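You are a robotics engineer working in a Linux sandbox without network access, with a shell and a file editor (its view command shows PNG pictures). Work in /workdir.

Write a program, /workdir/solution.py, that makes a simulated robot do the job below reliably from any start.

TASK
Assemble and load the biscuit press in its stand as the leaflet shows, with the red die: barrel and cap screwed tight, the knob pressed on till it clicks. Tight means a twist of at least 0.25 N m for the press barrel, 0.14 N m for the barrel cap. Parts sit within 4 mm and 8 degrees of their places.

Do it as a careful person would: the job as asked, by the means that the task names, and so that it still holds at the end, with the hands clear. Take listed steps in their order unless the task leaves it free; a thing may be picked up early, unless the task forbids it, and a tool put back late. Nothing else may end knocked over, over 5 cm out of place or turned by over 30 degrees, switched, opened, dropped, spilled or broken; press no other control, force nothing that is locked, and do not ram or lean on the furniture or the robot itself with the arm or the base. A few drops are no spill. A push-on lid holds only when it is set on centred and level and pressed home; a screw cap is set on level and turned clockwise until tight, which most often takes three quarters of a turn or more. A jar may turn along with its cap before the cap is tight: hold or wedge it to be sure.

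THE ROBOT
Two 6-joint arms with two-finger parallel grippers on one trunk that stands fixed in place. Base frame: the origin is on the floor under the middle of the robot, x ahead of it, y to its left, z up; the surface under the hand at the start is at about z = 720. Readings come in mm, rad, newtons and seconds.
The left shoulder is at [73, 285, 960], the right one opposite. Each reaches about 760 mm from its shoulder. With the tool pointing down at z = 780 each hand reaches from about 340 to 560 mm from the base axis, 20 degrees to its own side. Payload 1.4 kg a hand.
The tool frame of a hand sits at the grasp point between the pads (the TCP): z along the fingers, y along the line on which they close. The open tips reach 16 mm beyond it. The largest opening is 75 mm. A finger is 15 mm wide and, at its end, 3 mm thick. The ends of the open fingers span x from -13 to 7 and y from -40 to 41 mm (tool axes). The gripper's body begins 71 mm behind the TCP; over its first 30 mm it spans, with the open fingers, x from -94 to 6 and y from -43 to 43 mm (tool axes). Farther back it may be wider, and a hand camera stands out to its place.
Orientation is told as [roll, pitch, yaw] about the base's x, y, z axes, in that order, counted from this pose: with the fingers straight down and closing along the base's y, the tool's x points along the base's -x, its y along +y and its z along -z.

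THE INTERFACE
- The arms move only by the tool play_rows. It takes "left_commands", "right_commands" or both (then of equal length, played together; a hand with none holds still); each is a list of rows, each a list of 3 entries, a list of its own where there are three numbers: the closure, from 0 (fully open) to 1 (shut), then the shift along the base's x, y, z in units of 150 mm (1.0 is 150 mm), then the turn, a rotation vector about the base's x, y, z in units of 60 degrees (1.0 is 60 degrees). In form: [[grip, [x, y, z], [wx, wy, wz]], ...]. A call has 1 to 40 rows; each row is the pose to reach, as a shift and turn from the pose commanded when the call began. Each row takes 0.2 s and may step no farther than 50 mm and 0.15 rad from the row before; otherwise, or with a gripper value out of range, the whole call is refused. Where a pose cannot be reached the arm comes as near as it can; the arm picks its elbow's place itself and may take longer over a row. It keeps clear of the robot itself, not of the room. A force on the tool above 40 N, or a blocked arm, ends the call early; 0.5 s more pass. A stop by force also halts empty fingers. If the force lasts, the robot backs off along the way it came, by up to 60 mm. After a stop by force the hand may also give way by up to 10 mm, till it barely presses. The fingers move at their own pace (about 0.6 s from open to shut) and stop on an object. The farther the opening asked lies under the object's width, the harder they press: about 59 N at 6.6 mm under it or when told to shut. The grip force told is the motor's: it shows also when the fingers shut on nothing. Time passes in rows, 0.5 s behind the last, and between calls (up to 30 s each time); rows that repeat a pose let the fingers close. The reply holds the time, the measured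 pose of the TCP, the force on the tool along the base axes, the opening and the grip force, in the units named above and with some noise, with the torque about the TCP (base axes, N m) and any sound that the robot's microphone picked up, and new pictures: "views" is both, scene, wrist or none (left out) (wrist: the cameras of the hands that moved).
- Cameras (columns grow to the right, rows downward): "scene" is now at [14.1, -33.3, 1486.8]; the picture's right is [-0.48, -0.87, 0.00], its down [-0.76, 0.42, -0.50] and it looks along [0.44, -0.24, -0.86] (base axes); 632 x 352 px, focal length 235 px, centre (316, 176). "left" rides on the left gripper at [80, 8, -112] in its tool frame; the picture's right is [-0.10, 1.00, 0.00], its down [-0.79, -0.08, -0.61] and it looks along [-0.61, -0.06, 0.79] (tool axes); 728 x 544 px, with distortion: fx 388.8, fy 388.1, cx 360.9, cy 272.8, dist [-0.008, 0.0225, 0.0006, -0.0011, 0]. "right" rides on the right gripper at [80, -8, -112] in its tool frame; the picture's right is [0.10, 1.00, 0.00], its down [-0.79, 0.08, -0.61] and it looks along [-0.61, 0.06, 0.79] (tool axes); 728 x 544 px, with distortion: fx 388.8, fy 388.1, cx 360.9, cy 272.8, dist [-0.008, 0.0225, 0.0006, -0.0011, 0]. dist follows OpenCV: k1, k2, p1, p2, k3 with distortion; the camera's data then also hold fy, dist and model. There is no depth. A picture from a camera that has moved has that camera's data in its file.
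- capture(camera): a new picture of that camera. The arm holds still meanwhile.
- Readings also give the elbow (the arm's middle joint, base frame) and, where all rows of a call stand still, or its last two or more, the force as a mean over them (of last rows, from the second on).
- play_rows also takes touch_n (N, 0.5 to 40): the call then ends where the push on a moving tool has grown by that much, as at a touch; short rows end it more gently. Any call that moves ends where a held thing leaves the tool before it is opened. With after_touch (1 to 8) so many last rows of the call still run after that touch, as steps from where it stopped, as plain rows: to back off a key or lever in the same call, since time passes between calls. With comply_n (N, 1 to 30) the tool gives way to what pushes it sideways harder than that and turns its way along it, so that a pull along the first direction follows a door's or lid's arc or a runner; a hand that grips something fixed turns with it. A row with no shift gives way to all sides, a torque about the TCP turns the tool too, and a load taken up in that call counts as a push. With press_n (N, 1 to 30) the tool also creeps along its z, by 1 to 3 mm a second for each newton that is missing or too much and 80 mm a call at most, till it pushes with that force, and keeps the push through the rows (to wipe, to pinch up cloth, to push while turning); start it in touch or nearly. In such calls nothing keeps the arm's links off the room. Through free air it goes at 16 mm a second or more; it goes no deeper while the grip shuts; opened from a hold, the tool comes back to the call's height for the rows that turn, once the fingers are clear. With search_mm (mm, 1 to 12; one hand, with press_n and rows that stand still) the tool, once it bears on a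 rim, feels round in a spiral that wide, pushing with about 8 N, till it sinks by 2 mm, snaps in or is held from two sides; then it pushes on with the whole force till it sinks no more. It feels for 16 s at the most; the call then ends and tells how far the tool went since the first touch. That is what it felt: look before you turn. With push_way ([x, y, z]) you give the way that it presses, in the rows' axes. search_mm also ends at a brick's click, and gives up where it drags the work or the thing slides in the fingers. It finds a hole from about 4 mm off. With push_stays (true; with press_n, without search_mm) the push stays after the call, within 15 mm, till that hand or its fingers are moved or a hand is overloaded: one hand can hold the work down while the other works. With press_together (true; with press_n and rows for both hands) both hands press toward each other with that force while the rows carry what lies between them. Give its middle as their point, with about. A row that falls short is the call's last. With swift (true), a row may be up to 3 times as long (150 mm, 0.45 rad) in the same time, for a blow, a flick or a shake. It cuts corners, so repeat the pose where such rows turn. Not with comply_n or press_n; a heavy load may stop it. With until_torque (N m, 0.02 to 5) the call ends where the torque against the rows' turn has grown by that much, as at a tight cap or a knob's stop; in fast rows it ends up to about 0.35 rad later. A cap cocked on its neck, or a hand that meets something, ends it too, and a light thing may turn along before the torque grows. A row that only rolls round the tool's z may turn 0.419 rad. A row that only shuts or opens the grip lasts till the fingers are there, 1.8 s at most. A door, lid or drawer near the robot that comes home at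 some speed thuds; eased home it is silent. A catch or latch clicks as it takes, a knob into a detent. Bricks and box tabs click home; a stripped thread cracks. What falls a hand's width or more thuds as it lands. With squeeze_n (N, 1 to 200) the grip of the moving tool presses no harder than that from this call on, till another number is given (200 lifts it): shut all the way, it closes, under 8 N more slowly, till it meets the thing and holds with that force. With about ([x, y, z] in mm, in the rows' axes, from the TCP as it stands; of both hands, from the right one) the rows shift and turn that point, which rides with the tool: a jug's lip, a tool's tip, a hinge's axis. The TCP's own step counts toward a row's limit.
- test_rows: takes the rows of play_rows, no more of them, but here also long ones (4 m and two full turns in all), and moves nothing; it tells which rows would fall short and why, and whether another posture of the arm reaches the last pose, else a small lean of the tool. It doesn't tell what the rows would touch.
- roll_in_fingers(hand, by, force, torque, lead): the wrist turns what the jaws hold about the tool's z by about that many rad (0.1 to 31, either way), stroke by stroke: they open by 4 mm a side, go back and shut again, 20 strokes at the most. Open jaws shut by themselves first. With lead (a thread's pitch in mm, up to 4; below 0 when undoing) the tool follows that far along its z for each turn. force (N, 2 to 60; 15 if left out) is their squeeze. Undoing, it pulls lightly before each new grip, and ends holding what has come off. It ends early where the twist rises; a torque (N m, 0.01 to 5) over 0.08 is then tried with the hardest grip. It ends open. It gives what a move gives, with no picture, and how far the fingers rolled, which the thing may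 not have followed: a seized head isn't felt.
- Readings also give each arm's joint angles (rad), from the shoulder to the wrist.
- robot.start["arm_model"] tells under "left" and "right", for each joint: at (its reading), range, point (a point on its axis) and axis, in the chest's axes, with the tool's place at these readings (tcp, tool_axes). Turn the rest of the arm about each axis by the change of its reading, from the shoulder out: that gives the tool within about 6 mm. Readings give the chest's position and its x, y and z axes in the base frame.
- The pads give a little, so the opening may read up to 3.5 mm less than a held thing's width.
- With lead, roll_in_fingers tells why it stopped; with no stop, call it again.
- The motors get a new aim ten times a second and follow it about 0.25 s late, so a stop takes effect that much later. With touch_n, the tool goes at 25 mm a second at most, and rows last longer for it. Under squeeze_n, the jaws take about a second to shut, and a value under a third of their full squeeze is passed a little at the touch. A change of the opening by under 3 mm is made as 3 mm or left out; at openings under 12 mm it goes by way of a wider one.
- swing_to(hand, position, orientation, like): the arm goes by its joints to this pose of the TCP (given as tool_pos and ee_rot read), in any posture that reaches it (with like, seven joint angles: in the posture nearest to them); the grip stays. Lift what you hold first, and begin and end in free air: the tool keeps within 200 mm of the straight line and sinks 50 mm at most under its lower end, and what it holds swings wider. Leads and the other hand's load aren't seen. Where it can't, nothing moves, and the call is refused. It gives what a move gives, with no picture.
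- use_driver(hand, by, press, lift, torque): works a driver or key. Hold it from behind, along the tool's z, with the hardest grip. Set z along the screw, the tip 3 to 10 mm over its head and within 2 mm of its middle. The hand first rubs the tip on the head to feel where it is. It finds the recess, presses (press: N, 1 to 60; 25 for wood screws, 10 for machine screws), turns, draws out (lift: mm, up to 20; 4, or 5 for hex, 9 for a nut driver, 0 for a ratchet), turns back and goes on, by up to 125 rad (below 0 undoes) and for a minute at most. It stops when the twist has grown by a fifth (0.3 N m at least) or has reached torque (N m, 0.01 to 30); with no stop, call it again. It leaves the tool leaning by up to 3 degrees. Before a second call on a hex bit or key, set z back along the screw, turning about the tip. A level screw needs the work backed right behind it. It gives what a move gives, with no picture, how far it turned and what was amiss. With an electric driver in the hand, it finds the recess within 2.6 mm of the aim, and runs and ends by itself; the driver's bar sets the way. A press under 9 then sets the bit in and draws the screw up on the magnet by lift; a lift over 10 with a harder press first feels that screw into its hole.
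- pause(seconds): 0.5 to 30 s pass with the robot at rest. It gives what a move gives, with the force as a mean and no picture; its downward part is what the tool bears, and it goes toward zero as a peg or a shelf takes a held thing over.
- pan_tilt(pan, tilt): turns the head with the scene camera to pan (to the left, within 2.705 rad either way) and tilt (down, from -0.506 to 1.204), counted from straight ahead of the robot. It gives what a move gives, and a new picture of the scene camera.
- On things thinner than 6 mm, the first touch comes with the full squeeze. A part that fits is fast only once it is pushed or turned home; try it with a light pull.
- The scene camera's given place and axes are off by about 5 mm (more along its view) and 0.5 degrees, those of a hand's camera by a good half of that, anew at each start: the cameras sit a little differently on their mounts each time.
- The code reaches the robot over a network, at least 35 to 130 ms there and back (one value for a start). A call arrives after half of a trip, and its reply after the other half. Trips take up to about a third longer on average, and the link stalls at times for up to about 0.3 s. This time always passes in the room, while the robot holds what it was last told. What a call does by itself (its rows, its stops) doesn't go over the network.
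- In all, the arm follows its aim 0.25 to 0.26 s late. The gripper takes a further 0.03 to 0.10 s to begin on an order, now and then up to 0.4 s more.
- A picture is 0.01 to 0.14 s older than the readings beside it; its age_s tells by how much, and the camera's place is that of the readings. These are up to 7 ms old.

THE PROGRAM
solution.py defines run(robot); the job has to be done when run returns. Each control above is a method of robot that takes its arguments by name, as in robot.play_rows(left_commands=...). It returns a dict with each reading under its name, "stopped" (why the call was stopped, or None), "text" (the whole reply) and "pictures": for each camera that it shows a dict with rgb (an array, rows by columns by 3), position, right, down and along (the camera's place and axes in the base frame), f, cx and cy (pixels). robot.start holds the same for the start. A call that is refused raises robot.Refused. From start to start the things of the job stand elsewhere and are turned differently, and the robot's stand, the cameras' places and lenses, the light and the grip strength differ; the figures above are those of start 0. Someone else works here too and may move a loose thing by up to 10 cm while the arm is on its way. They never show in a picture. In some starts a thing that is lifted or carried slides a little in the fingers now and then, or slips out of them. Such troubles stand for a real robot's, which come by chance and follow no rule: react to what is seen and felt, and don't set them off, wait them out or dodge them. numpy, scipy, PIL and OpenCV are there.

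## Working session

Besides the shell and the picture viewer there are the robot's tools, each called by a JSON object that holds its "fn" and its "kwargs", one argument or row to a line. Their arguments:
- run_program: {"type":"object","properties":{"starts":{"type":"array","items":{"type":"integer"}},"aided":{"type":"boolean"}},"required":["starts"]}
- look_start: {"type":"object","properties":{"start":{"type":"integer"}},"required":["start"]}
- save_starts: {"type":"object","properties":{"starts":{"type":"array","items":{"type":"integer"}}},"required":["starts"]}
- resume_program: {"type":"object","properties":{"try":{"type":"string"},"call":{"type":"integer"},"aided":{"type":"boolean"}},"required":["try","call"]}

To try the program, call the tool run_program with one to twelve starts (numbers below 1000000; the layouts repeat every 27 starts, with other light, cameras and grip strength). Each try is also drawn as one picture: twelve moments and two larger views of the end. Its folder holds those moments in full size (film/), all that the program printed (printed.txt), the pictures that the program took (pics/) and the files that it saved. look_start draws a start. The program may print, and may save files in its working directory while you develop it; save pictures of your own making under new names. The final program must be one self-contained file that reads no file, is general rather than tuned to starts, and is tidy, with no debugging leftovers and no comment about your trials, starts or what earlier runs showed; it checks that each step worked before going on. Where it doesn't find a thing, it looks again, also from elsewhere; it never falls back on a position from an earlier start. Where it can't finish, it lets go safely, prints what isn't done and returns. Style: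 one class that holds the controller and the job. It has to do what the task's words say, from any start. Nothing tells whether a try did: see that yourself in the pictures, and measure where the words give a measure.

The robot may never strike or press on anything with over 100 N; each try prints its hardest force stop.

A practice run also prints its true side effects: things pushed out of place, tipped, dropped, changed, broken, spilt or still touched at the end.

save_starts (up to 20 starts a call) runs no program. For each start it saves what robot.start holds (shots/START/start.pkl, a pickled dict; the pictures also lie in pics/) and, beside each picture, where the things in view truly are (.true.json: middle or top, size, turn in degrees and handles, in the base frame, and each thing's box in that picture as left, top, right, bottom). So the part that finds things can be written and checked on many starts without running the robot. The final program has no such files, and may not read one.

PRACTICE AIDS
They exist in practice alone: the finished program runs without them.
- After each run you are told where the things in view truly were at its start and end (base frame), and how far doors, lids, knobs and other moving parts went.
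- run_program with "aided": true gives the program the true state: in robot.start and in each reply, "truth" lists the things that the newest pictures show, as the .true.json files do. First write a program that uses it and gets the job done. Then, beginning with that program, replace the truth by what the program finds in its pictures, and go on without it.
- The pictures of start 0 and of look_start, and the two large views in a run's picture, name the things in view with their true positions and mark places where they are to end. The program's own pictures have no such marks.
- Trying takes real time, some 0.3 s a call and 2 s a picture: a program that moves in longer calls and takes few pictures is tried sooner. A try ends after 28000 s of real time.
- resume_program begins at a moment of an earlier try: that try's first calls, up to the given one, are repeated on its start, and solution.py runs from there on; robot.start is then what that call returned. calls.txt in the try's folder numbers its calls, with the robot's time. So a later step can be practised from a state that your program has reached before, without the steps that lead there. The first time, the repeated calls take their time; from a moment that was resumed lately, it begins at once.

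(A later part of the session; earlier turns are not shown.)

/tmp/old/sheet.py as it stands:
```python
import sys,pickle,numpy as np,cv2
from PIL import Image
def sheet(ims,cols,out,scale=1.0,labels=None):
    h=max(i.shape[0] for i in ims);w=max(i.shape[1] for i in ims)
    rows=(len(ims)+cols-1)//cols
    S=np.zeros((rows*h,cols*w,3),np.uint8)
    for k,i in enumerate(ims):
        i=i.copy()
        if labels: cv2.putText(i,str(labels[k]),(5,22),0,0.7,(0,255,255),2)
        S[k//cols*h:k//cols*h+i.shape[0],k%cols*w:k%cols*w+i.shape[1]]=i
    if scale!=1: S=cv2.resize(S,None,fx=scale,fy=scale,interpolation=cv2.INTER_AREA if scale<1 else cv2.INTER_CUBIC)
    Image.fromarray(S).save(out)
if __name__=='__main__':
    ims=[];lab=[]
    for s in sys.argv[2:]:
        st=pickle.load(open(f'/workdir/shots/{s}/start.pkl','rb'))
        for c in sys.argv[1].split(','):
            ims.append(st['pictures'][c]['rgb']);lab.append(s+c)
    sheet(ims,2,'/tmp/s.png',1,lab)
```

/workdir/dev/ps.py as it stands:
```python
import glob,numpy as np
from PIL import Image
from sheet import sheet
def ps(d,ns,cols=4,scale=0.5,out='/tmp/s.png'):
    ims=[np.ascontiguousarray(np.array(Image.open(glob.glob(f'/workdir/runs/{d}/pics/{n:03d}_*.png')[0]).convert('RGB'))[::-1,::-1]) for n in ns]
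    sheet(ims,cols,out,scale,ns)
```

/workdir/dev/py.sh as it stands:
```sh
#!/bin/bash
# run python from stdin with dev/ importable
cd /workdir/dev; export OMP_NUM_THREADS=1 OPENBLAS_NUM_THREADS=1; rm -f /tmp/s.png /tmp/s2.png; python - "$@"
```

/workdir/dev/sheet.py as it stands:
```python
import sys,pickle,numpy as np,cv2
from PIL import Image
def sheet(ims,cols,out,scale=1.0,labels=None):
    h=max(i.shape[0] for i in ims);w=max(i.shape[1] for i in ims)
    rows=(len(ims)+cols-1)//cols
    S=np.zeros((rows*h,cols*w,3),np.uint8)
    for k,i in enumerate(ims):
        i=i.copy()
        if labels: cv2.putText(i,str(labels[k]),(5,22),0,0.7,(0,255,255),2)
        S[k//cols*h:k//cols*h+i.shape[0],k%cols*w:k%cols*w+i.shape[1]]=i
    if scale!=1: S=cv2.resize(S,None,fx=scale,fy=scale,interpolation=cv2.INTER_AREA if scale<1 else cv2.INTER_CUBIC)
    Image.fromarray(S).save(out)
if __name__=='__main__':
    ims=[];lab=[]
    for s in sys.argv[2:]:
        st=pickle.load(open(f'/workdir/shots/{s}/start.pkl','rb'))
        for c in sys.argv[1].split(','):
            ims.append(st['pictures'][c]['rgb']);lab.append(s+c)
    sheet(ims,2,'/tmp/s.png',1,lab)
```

```bash
cd /workdir; cmp solution.py dev/final_061.py && echo same; ls runs/061_start161 runs/061_start161/pics | head -80; cut -c1-220 runs/061_start161/calls.txt | head -60
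```

```text
same
runs/061_start161:
calls.txt
film
film.png
pics
printed.txt
solution.py

runs/061_start161/pics:
000_left.json
000_left.png
000_right.json
000_right.png
000_scene.json
000_scene.png
004_scene.json
004_scene.png
007_left.json
007_left.png
010_left.json
010_left.png
012_left.json
012_left.png
015_left.json
015_left.png
017_left.json
017_left.png
021_right.json
021_right.png
024_right.json
024_right.png
026_right.json
026_right.png
029_right.json
029_right.png
031_right.json
031_right.png
035_left.json
035_left.png
038_left.json
038_left.png
040_left.json
040_left.png
046_left.json
046_left.png
055_left.json
055_left.png
058_left.json
058_left.png
061_left.json
061_left.png
063_left.json
063_left.png
065_left.json
065_left.png
069_right.json
069_right.png
071_right.json
071_right.png
074_right.json
074_right.png
078_left.json
078_left.png
080_left.json
080_left.png
083_left.json
083_left.png
086_right.json
086_right.png
089_right.json
089_right.png
091_right.json
091_right.png
095_left.json
095_left.png
097_left.json
097_left.png
099_left.json
099_left.png
103_right.json
1 3.6 s play_rows
2 5.5 s play_rows
3 6.6 s pan_tilt
4 13.1 s play_rows
5 14.0 s play_rows
6 18.4 s play_rows
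7 19.2 s play_rows
8 21.8 s play_rows
9 22.6 s play_rows
10 24.6 s play_rows
11 25.4 s play_rows
12 27.3 s play_rows
13 28.2 s play_rows
14 30.1 s play_rows
15 33.9 s play_rows
16 34.8 s play_rows
17 39.1 s play_rows
18 40.0 s play_rows
19 42.7 s play_rows
20 43.5 s play_rows
21 45.3 s play_rows
22 46.1 s play_rows
23 48.1 s play_rows
24 48.9 s play_rows
25 80.3 s play_rows
26 84.3 s play_rows
27 85.1 s play_rows
28 88.0 s play_rows
29 88.9 s play_rows
30 91.0 s play_rows
31 91.8 s play_rows
32 94.3 s play_rows
33 95.9 s play_rows
34 97.0 s pause
35 98.4 s play_rows
36 99.3 s play_rows
37 102.6 s play_rows
38 104.7 s pause
39 105.7 s play_rows
40 107.8 s play_rows
41 112.2 s play_rows
42 113.0 s swing_to
43 113.9 s play_rows
44 118.1 s play_rows
45 119.0 s play_rows
46 129.7 s play_rows
47 130.6 s play_rows
48 132.7 s play_rows
49 133.5 s play_rows
50 135.6 s play_rows
51 136.4 s play_rows
52 138.4 s play_rows
53 141.3 s play_rows
54 142.1 s play_rows
55 144.1 s play_rows
56 144.9 s play_rows
57 147.0 s play_rows
58 147.8 s play_rows
59 171.6 s play_rows
60 175.4 s play_rows
```

View /workdir/runs/061_start161/film.png

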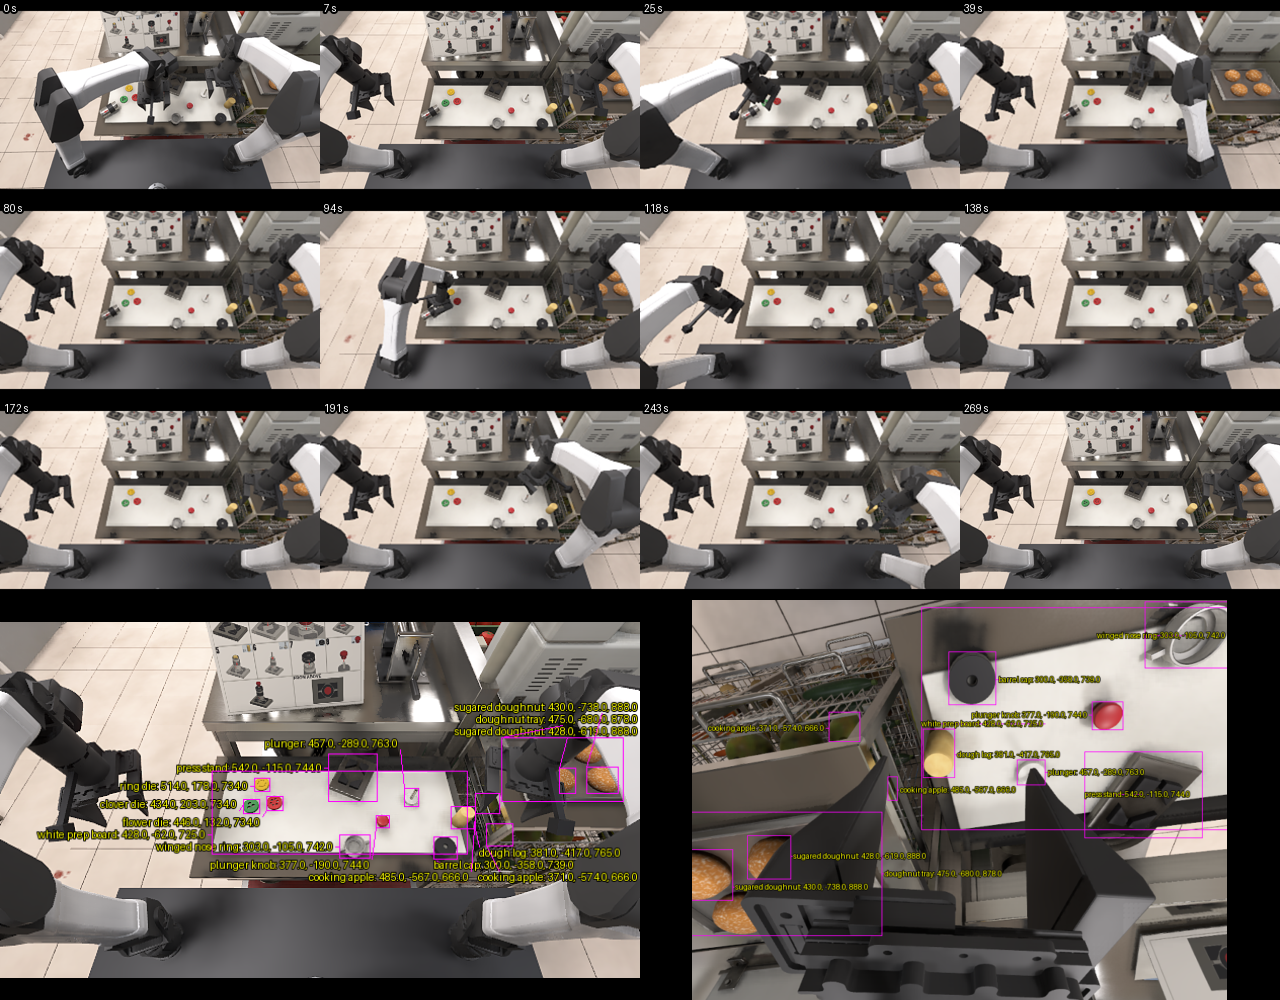

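View /workdir/runs/061_start156/film.png

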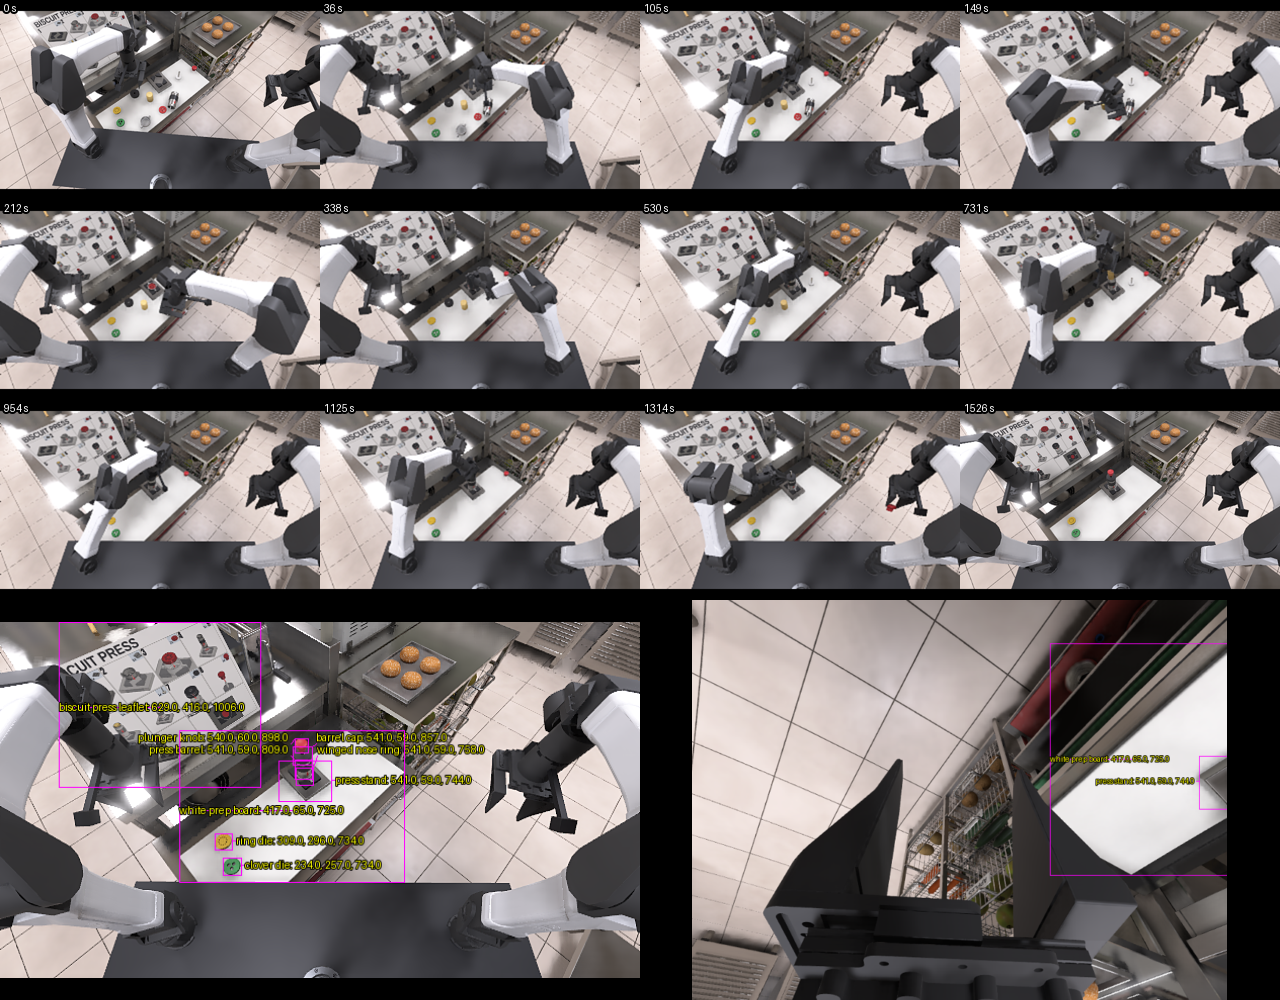

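```bash
cd /workdir/dev; ./py.sh <<'E'
from ps import ps
ps('061_start161',[35,40,46,55],2,0.85)
E
cd ..; cmp solution.py dev/final_061.py && echo same; grep -n "def secure" -A28 solution.py; grep -n "def rest_poses" -A25 solution.py; sed -n 1710,1775p solution.py
```

```text
same
2112:    def secure(self, name):
2113-        """Stand a part up that any jolt could set rolling off the board; True once it is safe."""
2114-        self.refresh("stand", name)
2115-        if self.parents[name] in SIDE:
2116-            self.set_down(self.parents[name], name)
2117-        elif precarious(name, self.frames[name]):
2118-            self.fetch(name)
2119-        else:
2120-            return True
2121-        return False
2122-
2123-    def advance(self, name):
2124-        """Take the next step that brings a part to its place; True once it is there and fast."""
2125-        self.refresh("stand", JOB[name].base, name)
2126-        hand = self.parents[name]
2127-        if name == "knob" and hand == "board" and not self.bring_stand_near():
2128-            return False
2129-        if hand in SIDE:
2130-            fitted = self.insert(hand, name)
2131-            self.unbrace()
2132-            if not fitted:
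2133-                self.set_down(hand, name)
2134-                self.lost |= {"plunger"} if name == "knob" else set()
2135-        elif name == "knob" and abs(self.plunger_offset()) > 3:
2136-            self.shift_plunger()
2137-        elif self.in_place(name):
2138-            return name not in TIGHT or self.screw(name)
2139-        elif name == "plunger" and hand == "stand" and self.height(name) < JOB[name].entries[0] - 3:
2140-            self.loosen(name, spread((1, 1, 3), 2))
1486:    def rest_poses(self, name):
1487-        """World poses at which a part can be put down: upright, on its side, upside down; no worse than it is now."""
1488-        shape, spots, now = MODELS[name], self.free_spots(name), upset(self.world(name))
1489-        yaws = (0, 60, 120) if name == "ring" else (0,)
1490-        poses = [pose(spot, Z * yaw * DEG) for spot, yaw in product(spots, yaws)]
1491-        for tilt, turns in ((shape.side, range(0, 360, 45)), (180, yaws))[:now]:
1492-            for spot, turn in product(spots[:5], resting_turns(name, tilt, turns)):
1493-                poses.append(pose(spot - carry(turn, shape.skin)[:, 2].min() * Z) @ turn)
1494-        return [self.world("board") @ frame for frame in poses if not precarious(name, frame)]
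1495-
1496-    def routes(self, name, finish):
1497-        """Ways to go on with a part in hand, as (places to put it down, costs per hand and grasp)."""
1498-        ways = [(-1, finish)]
1499-        if self.due(name):
1500-            yield [], finish
1501-        for spot in self.rest_poses(name):
1502-            there = {hand: self.pick_costs(hand, name, spot, grasps(name), [name]) for hand in SIDE}
1503-            sequels = [costs for stage, costs in ways if stage < upset(spot)]
1504-            onward = min((there[hand] + costs[hand]).min() for hand in SIDE for costs in sequels)
1505-            onward += RELAY_COST * (1.6 if upset(spot) else 1)
1506-            if name != "ring":
1507-                there = {hand: cost.min(1, keepdims=True) for hand, cost in there.items()}
1508-            ways.append((upset(spot), {hand: cost + onward for hand, cost in there.items()}))
1509-            yield [spot], ways[-1][1]
1510-
1511-    def usual_plans(self, name, frames):
    def choose_spot(self, hand, name, wanted):
        """Where to put a held part down: at one of the wanted poses, else at a free one, else where it lay.

        The part leans a little if the hand has no room otherwise.
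        """
        turns = spin(Z, np.arange(-4, 5) * 3 * DEG if name == "ring" else np.arange(72) * 5 * DEG)
        choices = filter(None, (wanted, self.rest_poses(name), [self.origin]))
        for spots, tilt in product(choices, np.array([0, 8, -8, 16, -16]) * DEG):
            flat = np.vstack([spot @ turns for spot in spots])
            leaning = flat @ spin(self.frames[name][1, :3], tilt)
            lowest = carry(np.array([flat, leaning]), MODELS[name].skin)[..., 2].min(-1)
            options = slide(Z, lowest[0] - lowest[1]) @ leaning
            tools = options @ inv(self.frames[name])
            cost = sum(self.strain(hand, slide(Z, height) @ tools, open_width(name), 16, [name]) for height in (4, 25))
            if np.isfinite(cost.min()):
                return options[(cost + 3 * abs(tools[:, 2, 1])).argmin()]
        raise RuntimeError(f"there is no room to put the {name} down")

    def set_down(self, hand, name, wanted=()):
        """Put a held part down; it stays in the hand if something is in the way."""
        spot = self.choose_spot(hand, name, wanted)
        self.travel(hand, slide(Z, 20) @ spot @ inv(self.frames[name]))
        self.inspect(hand, name)
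        self.settle(hand, slide(Z, 5) @ spot @ inv(self.frames[name]), self.frames[name][:3, 3], 1.5, 3)
        self.glide(hand, slide(Z, -3) @ spot @ inv(self.frames[name]), 3)
        centre, place = carry(np.array([self.world(name), spot]), MODELS[name].centre[None])[:, 0]
        if centre[2] > place[2] + 5.5:
            self.blocked.append(place)
            self.lift(hand, BACK_OFF)
            raise InterruptedError(f"the {name} did not come to rest")
        self.let_go(hand, name)
        self.loosen(name, self.resting_doubt(name, self.frames[name], 2, 3))
        self.look(hand)

    def roll_nearer(self, name, hand, way, tool):
        """Draw the shut fingertips lightly over a lying part from behind; False if it is lost from sight.

        The way is as long as the part's radius.
        """
        before = self.world(name)
        self.park(other_hand(hand))
        self.opening[hand] = 0
        self.travel(hand, pose(norm(way) * Z + 2 * way) @ tool)
        if not shows(self.look(hand), name):
            return False
        tool = pose((self.world(name) - before)[:3, 3]) @ tool
        above = pose(0.4 * norm(way) * Z + 0.3 * way) @ tool
        self.glide(hand, above, 8, touch_n=15)
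        self.settle(hand, above, TIP, 1.5, 2)
        for goal in (tool, slide(way, 3.5) @ tool):
            self.glide(hand, goal, 3)
        self.lift(hand, HOVER)
        frame = inv(self.world("board")) @ slide(way, 0.7) @ self.world(name)
        self.believe(name, frame, self.resting_doubt(name, frame, 6, 5), "board")
        return shows(self.look(hand), name)

    def fetch(self, name):
        """Take a part, and put it down again if the plan says so; one out of reach is rolled nearer or sought anew."""
        plan = self.plan(name)
        if np.isfinite(plan.cost):
            if self.pick(name, plan) and plan.spots:
                self.set_down(plan.hand, name, plan.spots)
        elif roll := self.plan_roll(name):
            if not self.roll_nearer(name, *roll):
                self.disbelieve(name)
        elif self.disproved(name, self.frames[name]):
```

View /tmp/s.png

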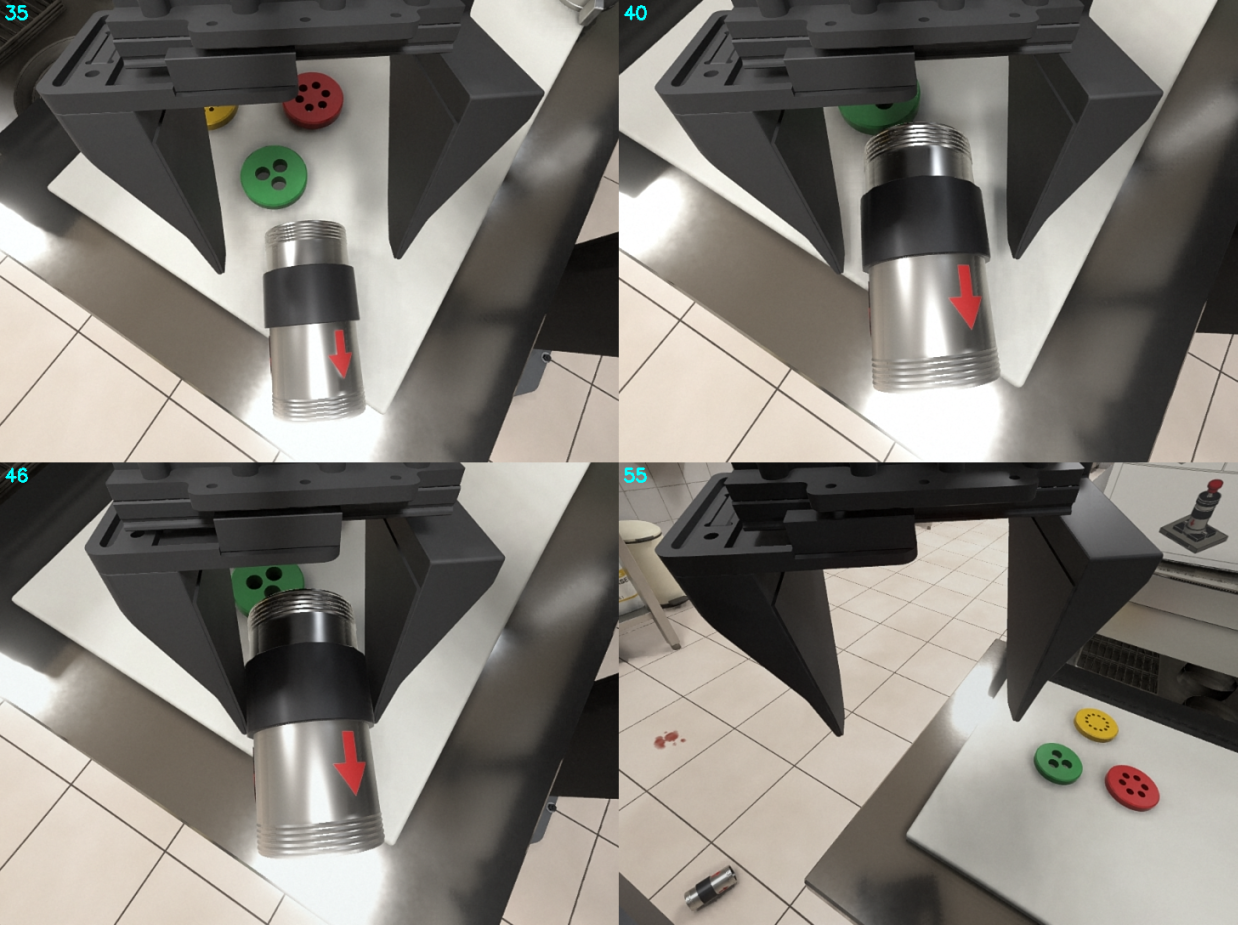

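```bash
cd /workdir; grep -n "def travel" -B75 -A45 solution.py; cat dev/t_unlogged.py | head -60
```

```text
1243-            gaps[near] = np.minimum(gaps[near], eased((distance(shape, local) - radii).min(1), bonus))
1244-        near = points[..., 0].min(1) < 250
1245-        read = carry(forward(hand, joints[near]), balls[:, :3])
1246-        limb = norm(read[:, :, None] - upper_arm(joint_frames(hand, joints[near]))[:, None], axis=-1).min(2) - 32
1247-        own = np.min([distance(TRUNK, read), distance(ARM_FOOT, read - shoulder(hand)), limb], 0)
1248-        gaps[near] = np.minimum(gaps[near], (own - balls[:, 3]).min(1))
1249-        return gaps
1250-
1251-    def strain(self, hand, tools, width, wanted, ignore=(), beside=None):
1252-        """Cost of tool poses: it grows near joint limits and obstacles, and is infinite beyond them.
1253-
1254-        Poses near those that have been tried cost more. A loaded hand has less choice and may go closer.
1255-        """
1256-        beside = beside or (backward(other_hand(hand), parking(other_hand(hand))), 75)
1257-        flat = tools.reshape(-1, 4, 4)
1258-        cost = np.full(len(flat), np.inf)
1259-        near = np.flatnonzero(joint_room(backward(hand, flat)) > -0.15)
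1260-        if len(near):
1261-            joints, strict = self.aim(hand, flat[near]), 0.3 if self.held(hand) else 1.0
1262-            room, gaps = joint_room(joints), self.clearance(hand, joints, width, beside, ignore)
1263-            soft = ramp(room, 0.25, 0.03) + 2 * ramp(gaps, wanted, wanted / 4) + 14 * stretch(joints)
1264-            soft += 3 * (room < 0.03) + 3 * (gaps < wanted / 4)
1265-            soft += sum(1.5 * ramp(pose_gap(flat[near], tool), 45, 10) for tool in self.tried)
1266-            cost[near] = np.where((room > strict * 0.03) & (gaps > strict * wanted / 4), soft, np.inf)
1267-        return cost.reshape(tools.shape[:-2])
1268-
1269-    def rows(self, hand, tools):
1270-        """Commanded poses in the form that the robot takes."""
1271-        start, closure = self.command[hand], float(np.clip(1 - self.opening[hand] / 75, 0, 1))
1272-        shifts, turns = (tools - start)[:, :3, 3] / 150, twist(tools @ inv(start))[:, 3:] / (60 * DEG)
1273-        return {hand + "_commands": [[closure, shift, turn] for shift, turn in zip(shifts.tolist(), turns.tolist())]}
1274-
1275-    def send(self, hand, tools, **options):
1276-        """Play commanded poses. Falling short, or a stop that is no twist, raises InterruptedError."""
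1277-        tools = in_steps(self.command[hand], tools)
1278-        for first in range(0, len(tools), 40):
1279-            chunk = tools[first:first + 40]
1280-            reply = self.note(self.robot.play_rows(**self.rows(hand, chunk), **options))
1281-            self.command[hand] = chunk[-1]
1282-            trouble = reply["stopped"] or next((key for key in reply if "out of reach" in key), None)
1283-            if trouble:
1284-                self.command[hand] = self.reading(hand)
1285-                self.adrift.add(hand)
1286-                if "until_torque" not in options or "torque" not in trouble:
1287-                    self.tried.append(self.world(hand))
1288-                    self.setbacks += 1
1289-                    raise InterruptedError(trouble)
1290-                break
1291-        return reply
1292-
1293-    def follow(self, hand, route, pace=1.0):
1294-        """Move through postures, easing in and out."""
1295-        dense = between(route, 30)
1296-        steps = twist(inv(forward(hand, dense[:-1])) @ forward(hand, dense[1:]))
1297-        lengths = np.maximum(norm(steps[:, :3], axis=1) / 42, norm(steps[:, 3:], axis=1) / 0.135) / pace
1298-        clock = np.r_[0, np.cumsum(lengths)]
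1299-        phase = np.linspace(0, 1, int(1.5 * clock[-1]) + 3)[1:]
1300-        times = clock[-1] * phase**2 * (3 - 2 * phase)
1301-        self.send(hand, forward(hand, np.stack([np.interp(times, clock, column) for column in dense.T], -1)))
1302-
1303-    def raised(self, hand, joints, lift):
1304-        """A posture that holds the tool higher, leaning it outward as far as the reach requires."""
1305-        tool = forward(hand, joints)
1306-        sideways = np.cross(spin(Z, joints[0])[:3, 0], Z)
1307-        tools = pose(tool[:3, 3] + lift * Z) @ spin(sideways, np.arange(0, 41, 5) * DEG) @ pose(-tool[:3, 3]) @ tool
1308-        options = backward(hand, tools)
1309-        fine = joint_room(options) > min(0.02, joint_room(joints) - 0.001)
1310-        return options[fine.argmax()] if fine.any() else joints
1311-
1312-    def lift(self, hand, height):
1313-        """Raise the tool straight up."""
1314-        if height > 0:
1315-            start = backward(hand, self.command[hand])
1316-            self.follow(hand, np.array([start, self.raised(hand, start, height)]), 0.4)
1317-
1318:    def travel(self, hand, goal):
1319-        """Go to a tool pose by the lowest route that stays clear of everything."""
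1320-        self.frames[hand, "jitter"] = pose()
1321-        start, end = backward(hand, self.command[hand]), self.aim(hand, goal)
1322-        rise = forward(hand, end)[2, 3] - self.command[hand][2, 3]
1323-        width = max(self.reply[hand + "_gripper_width"], self.opening[hand])
1324-        beside = self.joints[other_hand(hand)], self.reply[other_hand(hand) + "_gripper_width"]
1325-        routes = []
1326-        for lift, even in product((0, 15, 35, 60, 100, 150, 210), (0, 1)):
1327-            route = np.array([start, self.raised(hand, start, lift + even * max(rise, 0)),
1328-                              self.raised(hand, end, lift + even * max(-rise, 0)), end])
1329-            path = between(route, 6, 30, 6)
1330-            gaps, spots = self.clearance(hand, path, width, beside), forward(hand, path)[:, :3, 3]
1331-            allowed = [gaps[i] - 2 + 0.15 * norm(spots - spots[i], axis=1) for i in (0, -1)]
1332-            routes.append(((np.minimum(np.minimum(*allowed), 25) - gaps).max(), route))
1333-            if routes[-1][0] <= 0:
1334-                break
1335-        self.follow(hand, min(routes, key=lambda pair: pair[0])[1], 0.7 if self.held(hand) else 1.0)
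1336-        if hand in self.adrift:
1337-            self.pin(hand)
1338-
1339-    def pin(self, hand):
1340-        """In free air, give the hand's pose outright, so that the commanded pose is known exactly."""
1341-        tool = self.command[hand]
1342-        angles = Rotation.from_matrix((tool @ FINGERS_DOWN)[:3, :3]).as_euler("xyz")
1343-        try:
1344-            self.note(self.robot.swing_to(hand=hand, position=tool[:3, 3].tolist(), orientation=angles.tolist(),
1345-                                          like=self.reply[hand + "_joint angles"]))
1346-            self.adrift.discard(hand)
1347-        except self.robot.Refused:
1348-            pass
1349-
1350-    def steer(self, hand, tools, **options):
1351-        """Move the real tool from the first of these poses through the rest, leading each joint by its friction."""
1352-        joints = self.aim(hand, tools)
1353-        lead = JOINT_FRICTION * np.clip(np.diff(joints, axis=0) / (0.12 * DEG), -1, 1)
1354-        return self.send(hand, forward(hand, joints[1:] + lead + self.droop[hand]), **options)
1355-
1356-    def glide(self, hand, goal, step=8.0, **options):
1357-        """Move the tool straight to a pose."""
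1358-        start = self.world(hand)
1359-        move = twist(inv(start) @ goal)
1360-        count = int(max(norm(move[:3]) / step, norm(move[3:]) / 0.08)) + 1
1361-        self.steer(hand, start @ nudge(np.outer(np.arange(count + 1) / count, move)), **options)
1362-
1363-    def settle(self, hand, goal, point, tolerance, tries=4):
"rebuild a filter state from the pictures of a run without log"
from rl import *
import json
def rebuild(d,start,inpress,skip=()):
    st=pickle.load(open(f'/workdir/shots/{start}/start.pkl','rb'))
    files=sorted((f for f in glob.glob(f'/workdir/runs/{d}/pics/*.png') if '/000' not in f),key=lambda f:int(f.split('/')[-1].split('_')[0]))
    P={int(f.split('/')[-1].split('_')[0]):f for f in files}
    def pic(f): return {**json.load(open(f[:-3]+'json')),'rgb':np.array(Image.open(f).convert('RGB'))}
    R=Record(start=st,pan_tilt=lambda **k:{**st,'pictures':{'scene':pic(files[0])}});b=BiscuitPress(R);mount={h:b.frames[h,'camera'].copy() for h in SIDE}
    b.find_board()
    def setp(r,h,t): r[h+'_tool_pos']=t[:3,3];r[h+'_ee_rot']=Rotation.from_matrix((t@FINGERS_DOWN)[:3,:3]).as_euler('xyz')
    def look(n,fingers=False,w=75):
        h=P[n].split('_')[-1][:-4];p=pic(P[n]);r=dict(st);setp(r,h,camera_pose(p)@inv(mount[h]));setp(r,other_hand(h),parking(other_hand(h)));r[h+'_gripper_width']=w
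        b.note(r);return b.study(h,p,fingers)
    ns=list(P)[1:11];views=[look(n,i%5<2) for i,n in enumerate(ns)]
    for name in MODELS:
        if name not in b.frames and name not in inpress and name not in skip: b.find(name,views)
    for name in inpress: b.believe(name,inv(b.world('stand'))@b.seat(name,JOB[name].seat),spread(1,1),'stand')
    return b,look,P
```

```bash
cd /workdir; cat runs/061_start161/pics/046_left.json; echo; cat runs/061_start161/printed.txt; ls runs/061_start161/film; grep -n "def precarious" -A14 solution.py; grep -n "def free_spots" -A20 solution.py; grep -n -i "edge" solution.py | head -30
```

```text
{"position": [360.0, 301.4, 925.5], "right": [0.8486, 0.5204, -0.0951], "down": [0.5265, -0.8129, 0.2492], "along": [0.0524, -0.2616, -0.9638], "f": 388.8, "cx": 360.9, "cy": 272.8, "fy": 388.1, "dist": [-0.008, 0.0225, 0.0006, -0.0011, 0], "model": "radial", "age_s": 0.095}
Recovering from a stop: stopped in row 10 (left hand): the held thing left the tool; the commanded pose is now the measured one.
Looking for the barrel again.
Not done: fitting the ring, die, barrel, dough, plunger, cap, knob (the barrel was not found).
00_0s.png
01_7s.png
02_25s.png
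03_39s.png
04_80s.png
05_94s.png
06_118s.png
07_138s.png
08_172s.png
09_191s.png
10_243s.png
11_269s.png
789:def precarious(name, frame):
790-    """Whether a short roll would take a part off the board from this pose in the board's frame."""
791-    ends = carry(frame, MODELS[name].centre[None]) + np.outer((-ROLL, ROLL), np.cross(frame[:3, 2], Z))
792-    return (abs(ends[:, :2]) > BOARD_HALF).any()
793-
794-
795-def grip_doubt(frame, shift, turn, cant=0.6):
796-    """Covariance of a part at this pose in the tool: it can slide, turn and cant between the pads."""
797-    local = adjoint(inv(frame) @ pose(PAD))
798-    own = spread(0.01, (0.01, 0.01, 0.5 * turn))
799-    return local @ spread((shift, 0.4, shift), (cant, turn, cant)) @ local.T + own
800-
801-
802-class BiscuitPress:
803-    """Sees, plans and moves, and with that does the job."""
1472:    def free_spots(self, name):
1473-        """Places of the board, in its frame, where a part can be put down between the others."""
1474-        spots = grid(np.arange(-300, 301, 30.0), np.arange(-90, 91, 30.0), [10])
1475-        points = carry(self.world("board"), spots)
1476-        gaps = np.min([distance(MODELS[other], carry(inv(self.world(other)), points))
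1477-                       for other in self.things() if other not in (name, "board")]
1478-                      + [norm(points - place, axis=1) - 50 for place in self.blocked], 0)
1479-        order = np.argsort(norm(points[:, :2] - (370, 0.5 * self.world("stand")[1, 3]), axis=1) - 2 * gaps.clip(0, 80))
1480-        spots, chosen = spots[order][gaps[order] > MODELS[name].size * 0.6 + 22] * (1, 1, 0), []
1481-        while len(spots) and len(chosen) < 14:
1482-            chosen.append(spots[0])
1483-            spots = spots[norm(spots - spots[0], axis=1) > 50]
1484-        return chosen
1485-
1486-    def rest_poses(self, name):
1487-        """World poses at which a part can be put down: upright, on its side, upside down; no worse than it is now."""
1488-        shape, spots, now = MODELS[name], self.free_spots(name), upset(self.world(name))
1489-        yaws = (0, 60, 120) if name == "ring" else (0,)
1490-        poses = [pose(spot, Z * yaw * DEG) for spot, yaw in product(spots, yaws)]
1491-        for tilt, turns in ((shape.side, range(0, 360, 45)), (180, yaws))[:now]:
1492-            for spot, turn in product(spots[:5], resting_turns(name, tilt, turns)):
3:Every picture is matched against edge models of the parts. One Kalman filter holds the poses
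281:    circles (r, z), lines (a, b) and the sides of walls (r, z0, z1) show as edges in a picture;
284:    is laid down leaning by side. Moved by one of its lookalikes, it shows nearly the same edges.
381:    """The fingers' edges as their own camera sees them."""
491:    """Edge directions as doubled-angle vectors of about unit length, blurred."""
500:def edges(shape, eye):
501:    """Edge points and tangents of a shape that it does not itself hide from the eye."""
522:    """The edges of a shape at a pose (camera frame) that the picture can show."""
523:    points, tangents = edges(shape, inv(frame)[:3, 3])
561:def edge_votes(view, frames, middle, points, tangents, field, free):
562:    """For poses near a middle one: the summed edge agreement of the points, and how many show."""
578:    """Coarse pose search: ever narrower random draws from the prior, kept by edges and colour.
595:            score = edge_votes(view, frames, frames[0], points, tangents, field, view.free)[0] / len(points)
602:def edge_offsets(contrast, pixels, normals, reach):
603:    """The three strongest edges across each pixel's normal: their offsets and weights."""
617:    """Pull a pose onto the picture's edges, against a prior; None if too little of the shape shows."""
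624:        offsets, strengths = edge_offsets(contrast, pixels, normals, reach)
639:                  count=len(points), share=len(points) / len(edges(shape, inv(frame)[:3, 3])[0]))
675:                agree, shown = sum(np.array(edge_votes(
676:                    view, back @ frames, back @ middle, *thin(*edges(shape, inv(back @ middle)[:3, 3]), 60),
697:GOOD_SUPPORT = 0.35       # share of a model's edges that a picture must show to confirm a pose
1000:        borne = BOARD_HALF + STAND_HALF.min() * (name == "stand")      # the stand may jut far over the edge
1009:        """Candidate poses on the board, beside it and leaning over its edge, as (turn, positions)."""
1013:        if name in ("ring", "cap") and rest % 180:      # on edge, they would roll off anywhere else
1452:        # Edge-on, a camera cannot tell where along its view an opening lies, nor face-on how the die leans.
1580:            edge = 1 / (abs(way @ stand[:3, :2]) / STAND_HALF).max()
1581:            tools = pose(stand[:3, 3] + 8 * Z - (edge + RUN_UP) * way) @ leaning[leaning[:, :3, 2] @ way > 0.1]
```

```bash
cd /workdir; grep -n "^BOARD_HALF\|^ROLL\b\|^HOVER\|^BACK_OFF\|^ROOM\|^TABLE" -A2 solution.py; grep -n "^def between" -A10 solution.py; grep -n "^def backward" -A30 solution.py; grep -n "def aim" -A14 solution.py; grep -n "def clearance" -A26 solution.py; grep -n "^def joint_room" -A6 solution.py;  grep -n "^def in_steps" -A14 solution.py; grep -n "snaps" dev/*.py | head -20
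```

```text
246:BOARD_HALF, STAND_HALF, BLOCKS_HALF = np.array([(360.0, 140.0), (75.0, 55.0), (48.0, 34.0)])
247-
248-
--
708:BACK_OFF = 60.0
709:HOVER = 30.0
710-STROKE_STEP = 5 * DEG
711-RELAY_COST = 3.0          # for putting a part down on its way and taking it anew
--
717:ROLL = 48.0               # how far the lying barrel may roll by itself
718-RAISED = 86.5             # height of the plunger in the barrel while the knob is pressed on
719-BRACE_PAD = np.array([-1.0, 0, 13])         # the spot of the pads that meets its rod meanwhile
237:def between(route, *counts):
238-    """Postures along the legs of a route, so many on each leg."""
239-    counts = np.broadcast_to(counts, len(route) - 1)
240-    return np.vstack([np.linspace(a, b, n, endpoint=False) for a, b, n in zip(route, route[1:], counts)] + [route[-1]])
241-
242-
243-# ---------------------------------------------------------------- models
244-
245-BOARD_TOP, TABLE_TOP = 730.0, 720.0
246-BOARD_HALF, STAND_HALF, BLOCKS_HALF = np.array([(360.0, 140.0), (75.0, 55.0), (48.0, 34.0)])
247-
149:def backward(hand, tool):
150-    """Joint angles of the ideal arm for a tool pose; out of reach, the elbow leaves its range."""
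151-    flange = tool @ inv(TOOL)
152-    wrist = flange[..., :3, 3] - shoulder(hand)
153-    swing = np.arctan2(wrist[..., 1], wrist[..., 0])
154-    rest = spin(Z, -swing) @ flange
155-    pitch = np.arctan2(rest[..., 0, 2], rest[..., 2, 2])
156-    out = np.hypot(wrist[..., 0], wrist[..., 1]) - 20 + 74 * np.sin(pitch)
157-    up = wrist[..., 2] + 74 * np.cos(pitch)
158-    upper, fore = 264, np.hypot(245, 60)
159-    bend = np.arccos(np.clip((out**2 + up**2 - upper**2 - fore**2) / (2 * upper * fore), -1, 1))
160-    lift = np.arctan2(out, up) - np.arctan2(fore * np.sin(bend), upper + fore * np.cos(bend))
161-    elbow = bend + np.arctan2(60, 245)
162-    return np.stack([swing, lift, elbow, pitch + np.pi - lift - elbow,
163-                     np.arcsin(np.clip(-rest[..., 1, 2], -1, 1)),
164-                     np.arctan2(rest[..., 1, 0], rest[..., 1, 1])], -1)
165-
166-
167-def joint_room(joints):
168-    """Angle left to the nearest joint limit."""
169-    return np.minimum(joints - JOINT_MIN, JOINT_MAX - joints).min(-1)
170-
171-
172-def stretch(joints):
173-    """From 0 to 1 as the elbow straightens; near full reach the readings are far less true."""
174-    return np.clip((0.95 - joints[..., 2]) / 0.6, 0, 1)
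175-
176-
177-def jacobian(hand, joints, point):
178-    """Per joint: how its turn moves a point of the tool (m) and turns the tool."""
179-    frames = np.array(joint_frames(hand, joints))
878:    def aim(self, hand, tool):
879-        """The joint readings at which the real tool has this pose."""
880-        joints = backward(hand, tool)
881-        for _ in range(3):
882-            joints = backward(hand, tool @ inv(self.true_arm(hand, joints)[2]) @ forward(hand, joints))
883-        return joints
884-
885-    def chain(self, name):
886-        """The world pose of a frame or hand, and the filter's frames it hangs on with theirs."""
887-        if name in SIDE:
888-            bent, frames, tool = self.true_arm(name, self.joints[name])
889-            links = [((name, j), frames[j] @ spin(JOINT_AXES[j], -bent[j] - JOINT_ZEROS[j])) for j in range(6)]
890-            return tool, links + [((name, "tool"), tool), ((name, "jitter"), tool)]
891-        base, links = self.chain(self.parents[name]) if self.parents[name] else (pose(), [])
892-        frame = base @ self.frames[name]
1218:    def clearance(self, hand, joints, width, beside, ignore=()):
1219-        """For each posture: the least gap between the hand, its load and its forearm, and anything else.
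1220-
1221-        beside gives the posture and the opening of the other hand.
1222-        """
1223-        _, frames, tools = self.true_arm(hand, joints)
1224-        _, far_frames, far_tool = self.true_arm(other_hand(hand), beside[0])
1225-        balls, load = hand_balls(width), self.held(hand)
1226-        if load and load not in ignore:
1227-            skin = carry(self.frames[load], MODELS[load].skin)
1228-            balls = np.vstack([balls, np.c_[skin, np.zeros(len(skin))]])
1229-        points = np.concatenate([carry(tools, balls[:, :3]), forearm(frames)], 1)
1230-        radii = np.r_[balls[:, 3], np.full(points.shape[1] - len(balls), 40)]
1231-        gaps = eased((points[..., 2] - radii).min(1) - TABLE_TOP, FLOOR_BONUS)
1232-        apart = norm(points[:, radii > 10, None] - forearm(far_frames), axis=-1).min(2) - radii[radii > 10]
1233-        gaps = np.minimum(gaps, apart.min(1) - 60)
1234-        solids = [(MODELS[name], self.world(name), FLOOR_BONUS if name == "board" else self.slack)
1235-                  for name in self.things() if name not in ignore and self.parents[name] not in SIDE]
1236-        solids.append((hand_model(round(beside[1])), far_tool, 0))
1237-        if "board" in self.frames:
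1238-            room = self.home.board if self.home else self.world("board")
1239-            solids.append((SURROUNDINGS, room, FLOOR_BONUS + self.slack))
1240-        for shape, frame, bonus in solids:
1241-            near = norm(tools[:, :3, 3] - frame[:3, 3], axis=1) < shape.size + 330
1242-            local = carry(inv(frame), points[near])
1243-            gaps[near] = np.minimum(gaps[near], eased((distance(shape, local) - radii).min(1), bonus))
1244-        near = points[..., 0].min(1) < 250
167:def joint_room(joints):
168-    """Angle left to the nearest joint limit."""
169-    return np.minimum(joints - JOINT_MIN, JOINT_MAX - joints).min(-1)
170-
171-
172-def stretch(joints):
173-    """From 0 to 1 as the elbow straightens; near full reach the readings are far less true."""
100:def in_steps(start, tools):
101-    """The poses of a path, with more put in wherever a step would be too long for one row."""
102-    path = [start]
103-    for tool in tools:
104-        move = twist(inv(path[-1]) @ tool)
105-        count = int(max(norm(move[:3]) / 46, norm(move[3:]) / 0.145)) + 1
106-        path.extend(path[-1] @ nudge(np.outer(np.arange(1, count + 1) / count, move)))
107-    return np.array(path[1:])
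108-
109-
110-# ---------------------------------------------------------------- arms
111-
112-SIDE = {"left": 1, "right": -1}
113-FINGERS_DOWN = spin(Y, np.pi)
114-JOINT_OFFSETS = [(0, 0, 0), (20, 0, 0), (0, 0, 264), (245, 0, 60), (0, 0, -74), (0, 0, 0)]
dev/build.py:7:    if res:  # RUN:START:CALL -> state at an 'advance' snapshot
dev/build.py:9:        calls,snaps=pickle.load(open(d+'/log.pkl','rb'));k,n,a,st=[x for x in snaps if x[0] in('advance','mark') and x[1]==call][-1]
dev/rl.py:13:        s.d=d;s.start=int(d.split('start')[-1].split('_')[0]);s.calls,s.snaps=pickle.load(open(d+'/log.pkl','rb'))
dev/rl.py:20:        k,n,a,st=[x for x in s.snaps if x[0]==kind and x[1]==n][0];b=BiscuitPress.__new__(BiscuitPress);b.__dict__.update(copy.deepcopy(st));b.reply=s.calls[n][2];b.views=[];b.__dict__.setdefault('phantoms',{n:[] for n in MODELS});return b,a
dev/rl.py:21:    def looks(s): return [(x[1],x[2][0]) for x in s.snaps if x[0]=='study']
dev/t_lying.py:5:    r=Run(rn,st);n=[x for x in r.snaps if x[0]=='advance' and x[2][0]=='plunger'][0][1]
dev/t_mem.py:5:r.snaps=[x for x in r.snaps if x[1] in L];print('base',rss())
dev/t_mis.py:4:    r=Run(d);picks=[x[1] for x in r.snaps if x[0]=='advance' and x[2][0]=='barrel']
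dev/t_refit.py:5:    for k,n,a,st in r.snaps:
dev/t_rod.py:15:        s=[x for x in r.snaps if x[0]=='studied' and x[1]>n]
dev/t_rod2.py:22:        k=[x for x in r.snaps if x[0]=='studied' and x[1]>n][0][1];T=th(r.calls[k][2]);row=[]
dev/t_spot.py:30:        k=[x for x in r.snaps if x[0]=='studied' and x[1]<=n][-1][1];b,_=r.bot(k,'studied');b.__dict__.setdefault('blocked',[])
```

```bash
cd /workdir; cat > solution.py <<'E'
def run(robot):
    print(robot.start["text"])
E
```

```text
(no output)
```

{"fn": "resume_program", "kwargs": {
  "try": "061_start161",
  "call": 37
}}

```text
start 161: the program ran to its end; ended at 103 s after 0 calls; force stops 0; side effects: press barrel on the floor; picture: runs/062_start161/film.png
truly, at the start (base frame, mm): press stand middle [542.0, -115.0, 744.0], turned 155.0 degrees; winged nose ring middle [303.0, -105.0, 742.0], turned -73.0 degrees; flower die middle [446.0, 132.0, 734.0], turned -13.0 degrees; dough log middle [381.0, -417.0, 765.0], turned 73.0 degrees; plunger middle [457.0, -289.0, 763.0], turned 178.0 degrees; press barrel middle [359.0, 272.0, 757.0], turned 124.0 degrees; barrel cap middle [300.0, -358.0, 739.0], turned -19.0 degrees; plunger knob middle [377.0, -190.0, 744.0], turned -3.0 degrees; white prep board middle [428.0, -62.0, 725.0], turned -90.0 degrees; clover die middle [434.0, 203.0, 734.0], turned -90.0 degrees; sugared doughnut middle [428.0, -619.0, 888.0]; ring die middle [514.0, 178.0, 734.0], turned -90.0 degrees; cooking apple middle [371.0, -574.0, 666.0], turned -8.0 degrees; pasta roller crank middle [753.0, -295.0, 928.0], turned to -0.0 degrees (shut 0.0, open 360.0); doughnut tray middle [475.0, -680.0, 878.0], turned -90.0 degrees; cooking apple middle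 [485.0, -567.0, 666.0], turned 2.0 degrees
truly, at the end (base frame, mm): press stand middle [542.0, -115.0, 744.0], turned 155.0 degrees; winged nose ring middle [303.0, -105.0, 742.0], turned -73.0 degrees; flower die middle [446.0, 132.0, 734.0], turned -13.0 degrees; dough log middle [381.0, -417.0, 765.0], turned 73.0 degrees; plunger middle [457.0, -289.0, 763.0], turned 178.0 degrees; press barrel middle [482.0, 417.0, 570.0], turned 119.0 degrees; barrel cap middle [300.0, -358.0, 739.0], turned -19.0 degrees; plunger knob middle [377.0, -190.0, 744.0], turned -3.0 degrees; clover die middle [434.0, 203.0, 734.0], turned -90.0 degrees; ring die middle [514.0, 178.0, 734.0], turned -90.0 degrees; sugared doughnut middle [428.0, -619.0, 888.0]; white prep board middle [428.0, -62.0, 725.0], turned -90.0 degrees; doughnut tray middle [475.0, -680.0, 878.0], turned -90.0 degrees; cooking apple middle [371.0, -574.0, 666.0], turned -8.0 degrees; sugared doughnut middle [430.0, -738.0, 888.0]; cooking apple middle [485.0, -567.0, 666.0], turned 2.0 degrees
truly, parts that move: pasta roller crank turns from 0 (shut) to 360 (open) degrees: -0 at the start, -0 to -0 on the way, -0 at the end
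t: 102.6
left_tool_pos: [365.8, 265.7, 892.1]
left_ee_rot: [-0.061, 0.396, -0.955]
left_wrist_force: [-1.0, 0.5, 0.5]
left_moment: [0.03, -0.01, 0.01]
left_gripper_width: 0.0
left_finger_force: 42.6
left_joint angles: [0.295, 0.634, 0.0, 1.478, 1.384, 1.759, -0.614]
left_elbow: [229.1, 248.9, 1173.0]
right_tool_pos: [279.7, -369.0, 1003.0]
right_ee_rot: [0.0, -0.024, -0.288]
right_wrist_force: [-0.4, -0.7, -0.9]
right_moment: [-0.01, -0.02, -0.01]
right_gripper_width: 75.0
right_finger_force: 0.0
right_joint angles: [-0.302, -0.01, 0.0, 1.742, 1.388, 1.571, -0.014]
right_elbow: [76.0, -305.0, 1224.0]
left joints allow a turn about the tool's z of: [1.396, -2.793]
chest position: [0.1, -0.1, 960.0]
chest axes: [[1.0, 0.0, 0.0], [0.0, 1.0, 0.0], [0.0, 0.0, 1.0]]
head pan, tilt: [0.0, 1.052]
heard: thud
stopped in row 10 (left hand): the held thing left the tool; the commanded pose is now the measured one
```

```bash
cd /workdir; cp dev/final_061.py solution.py; wc -l solution.py
```

```text
2195 solution.py
```

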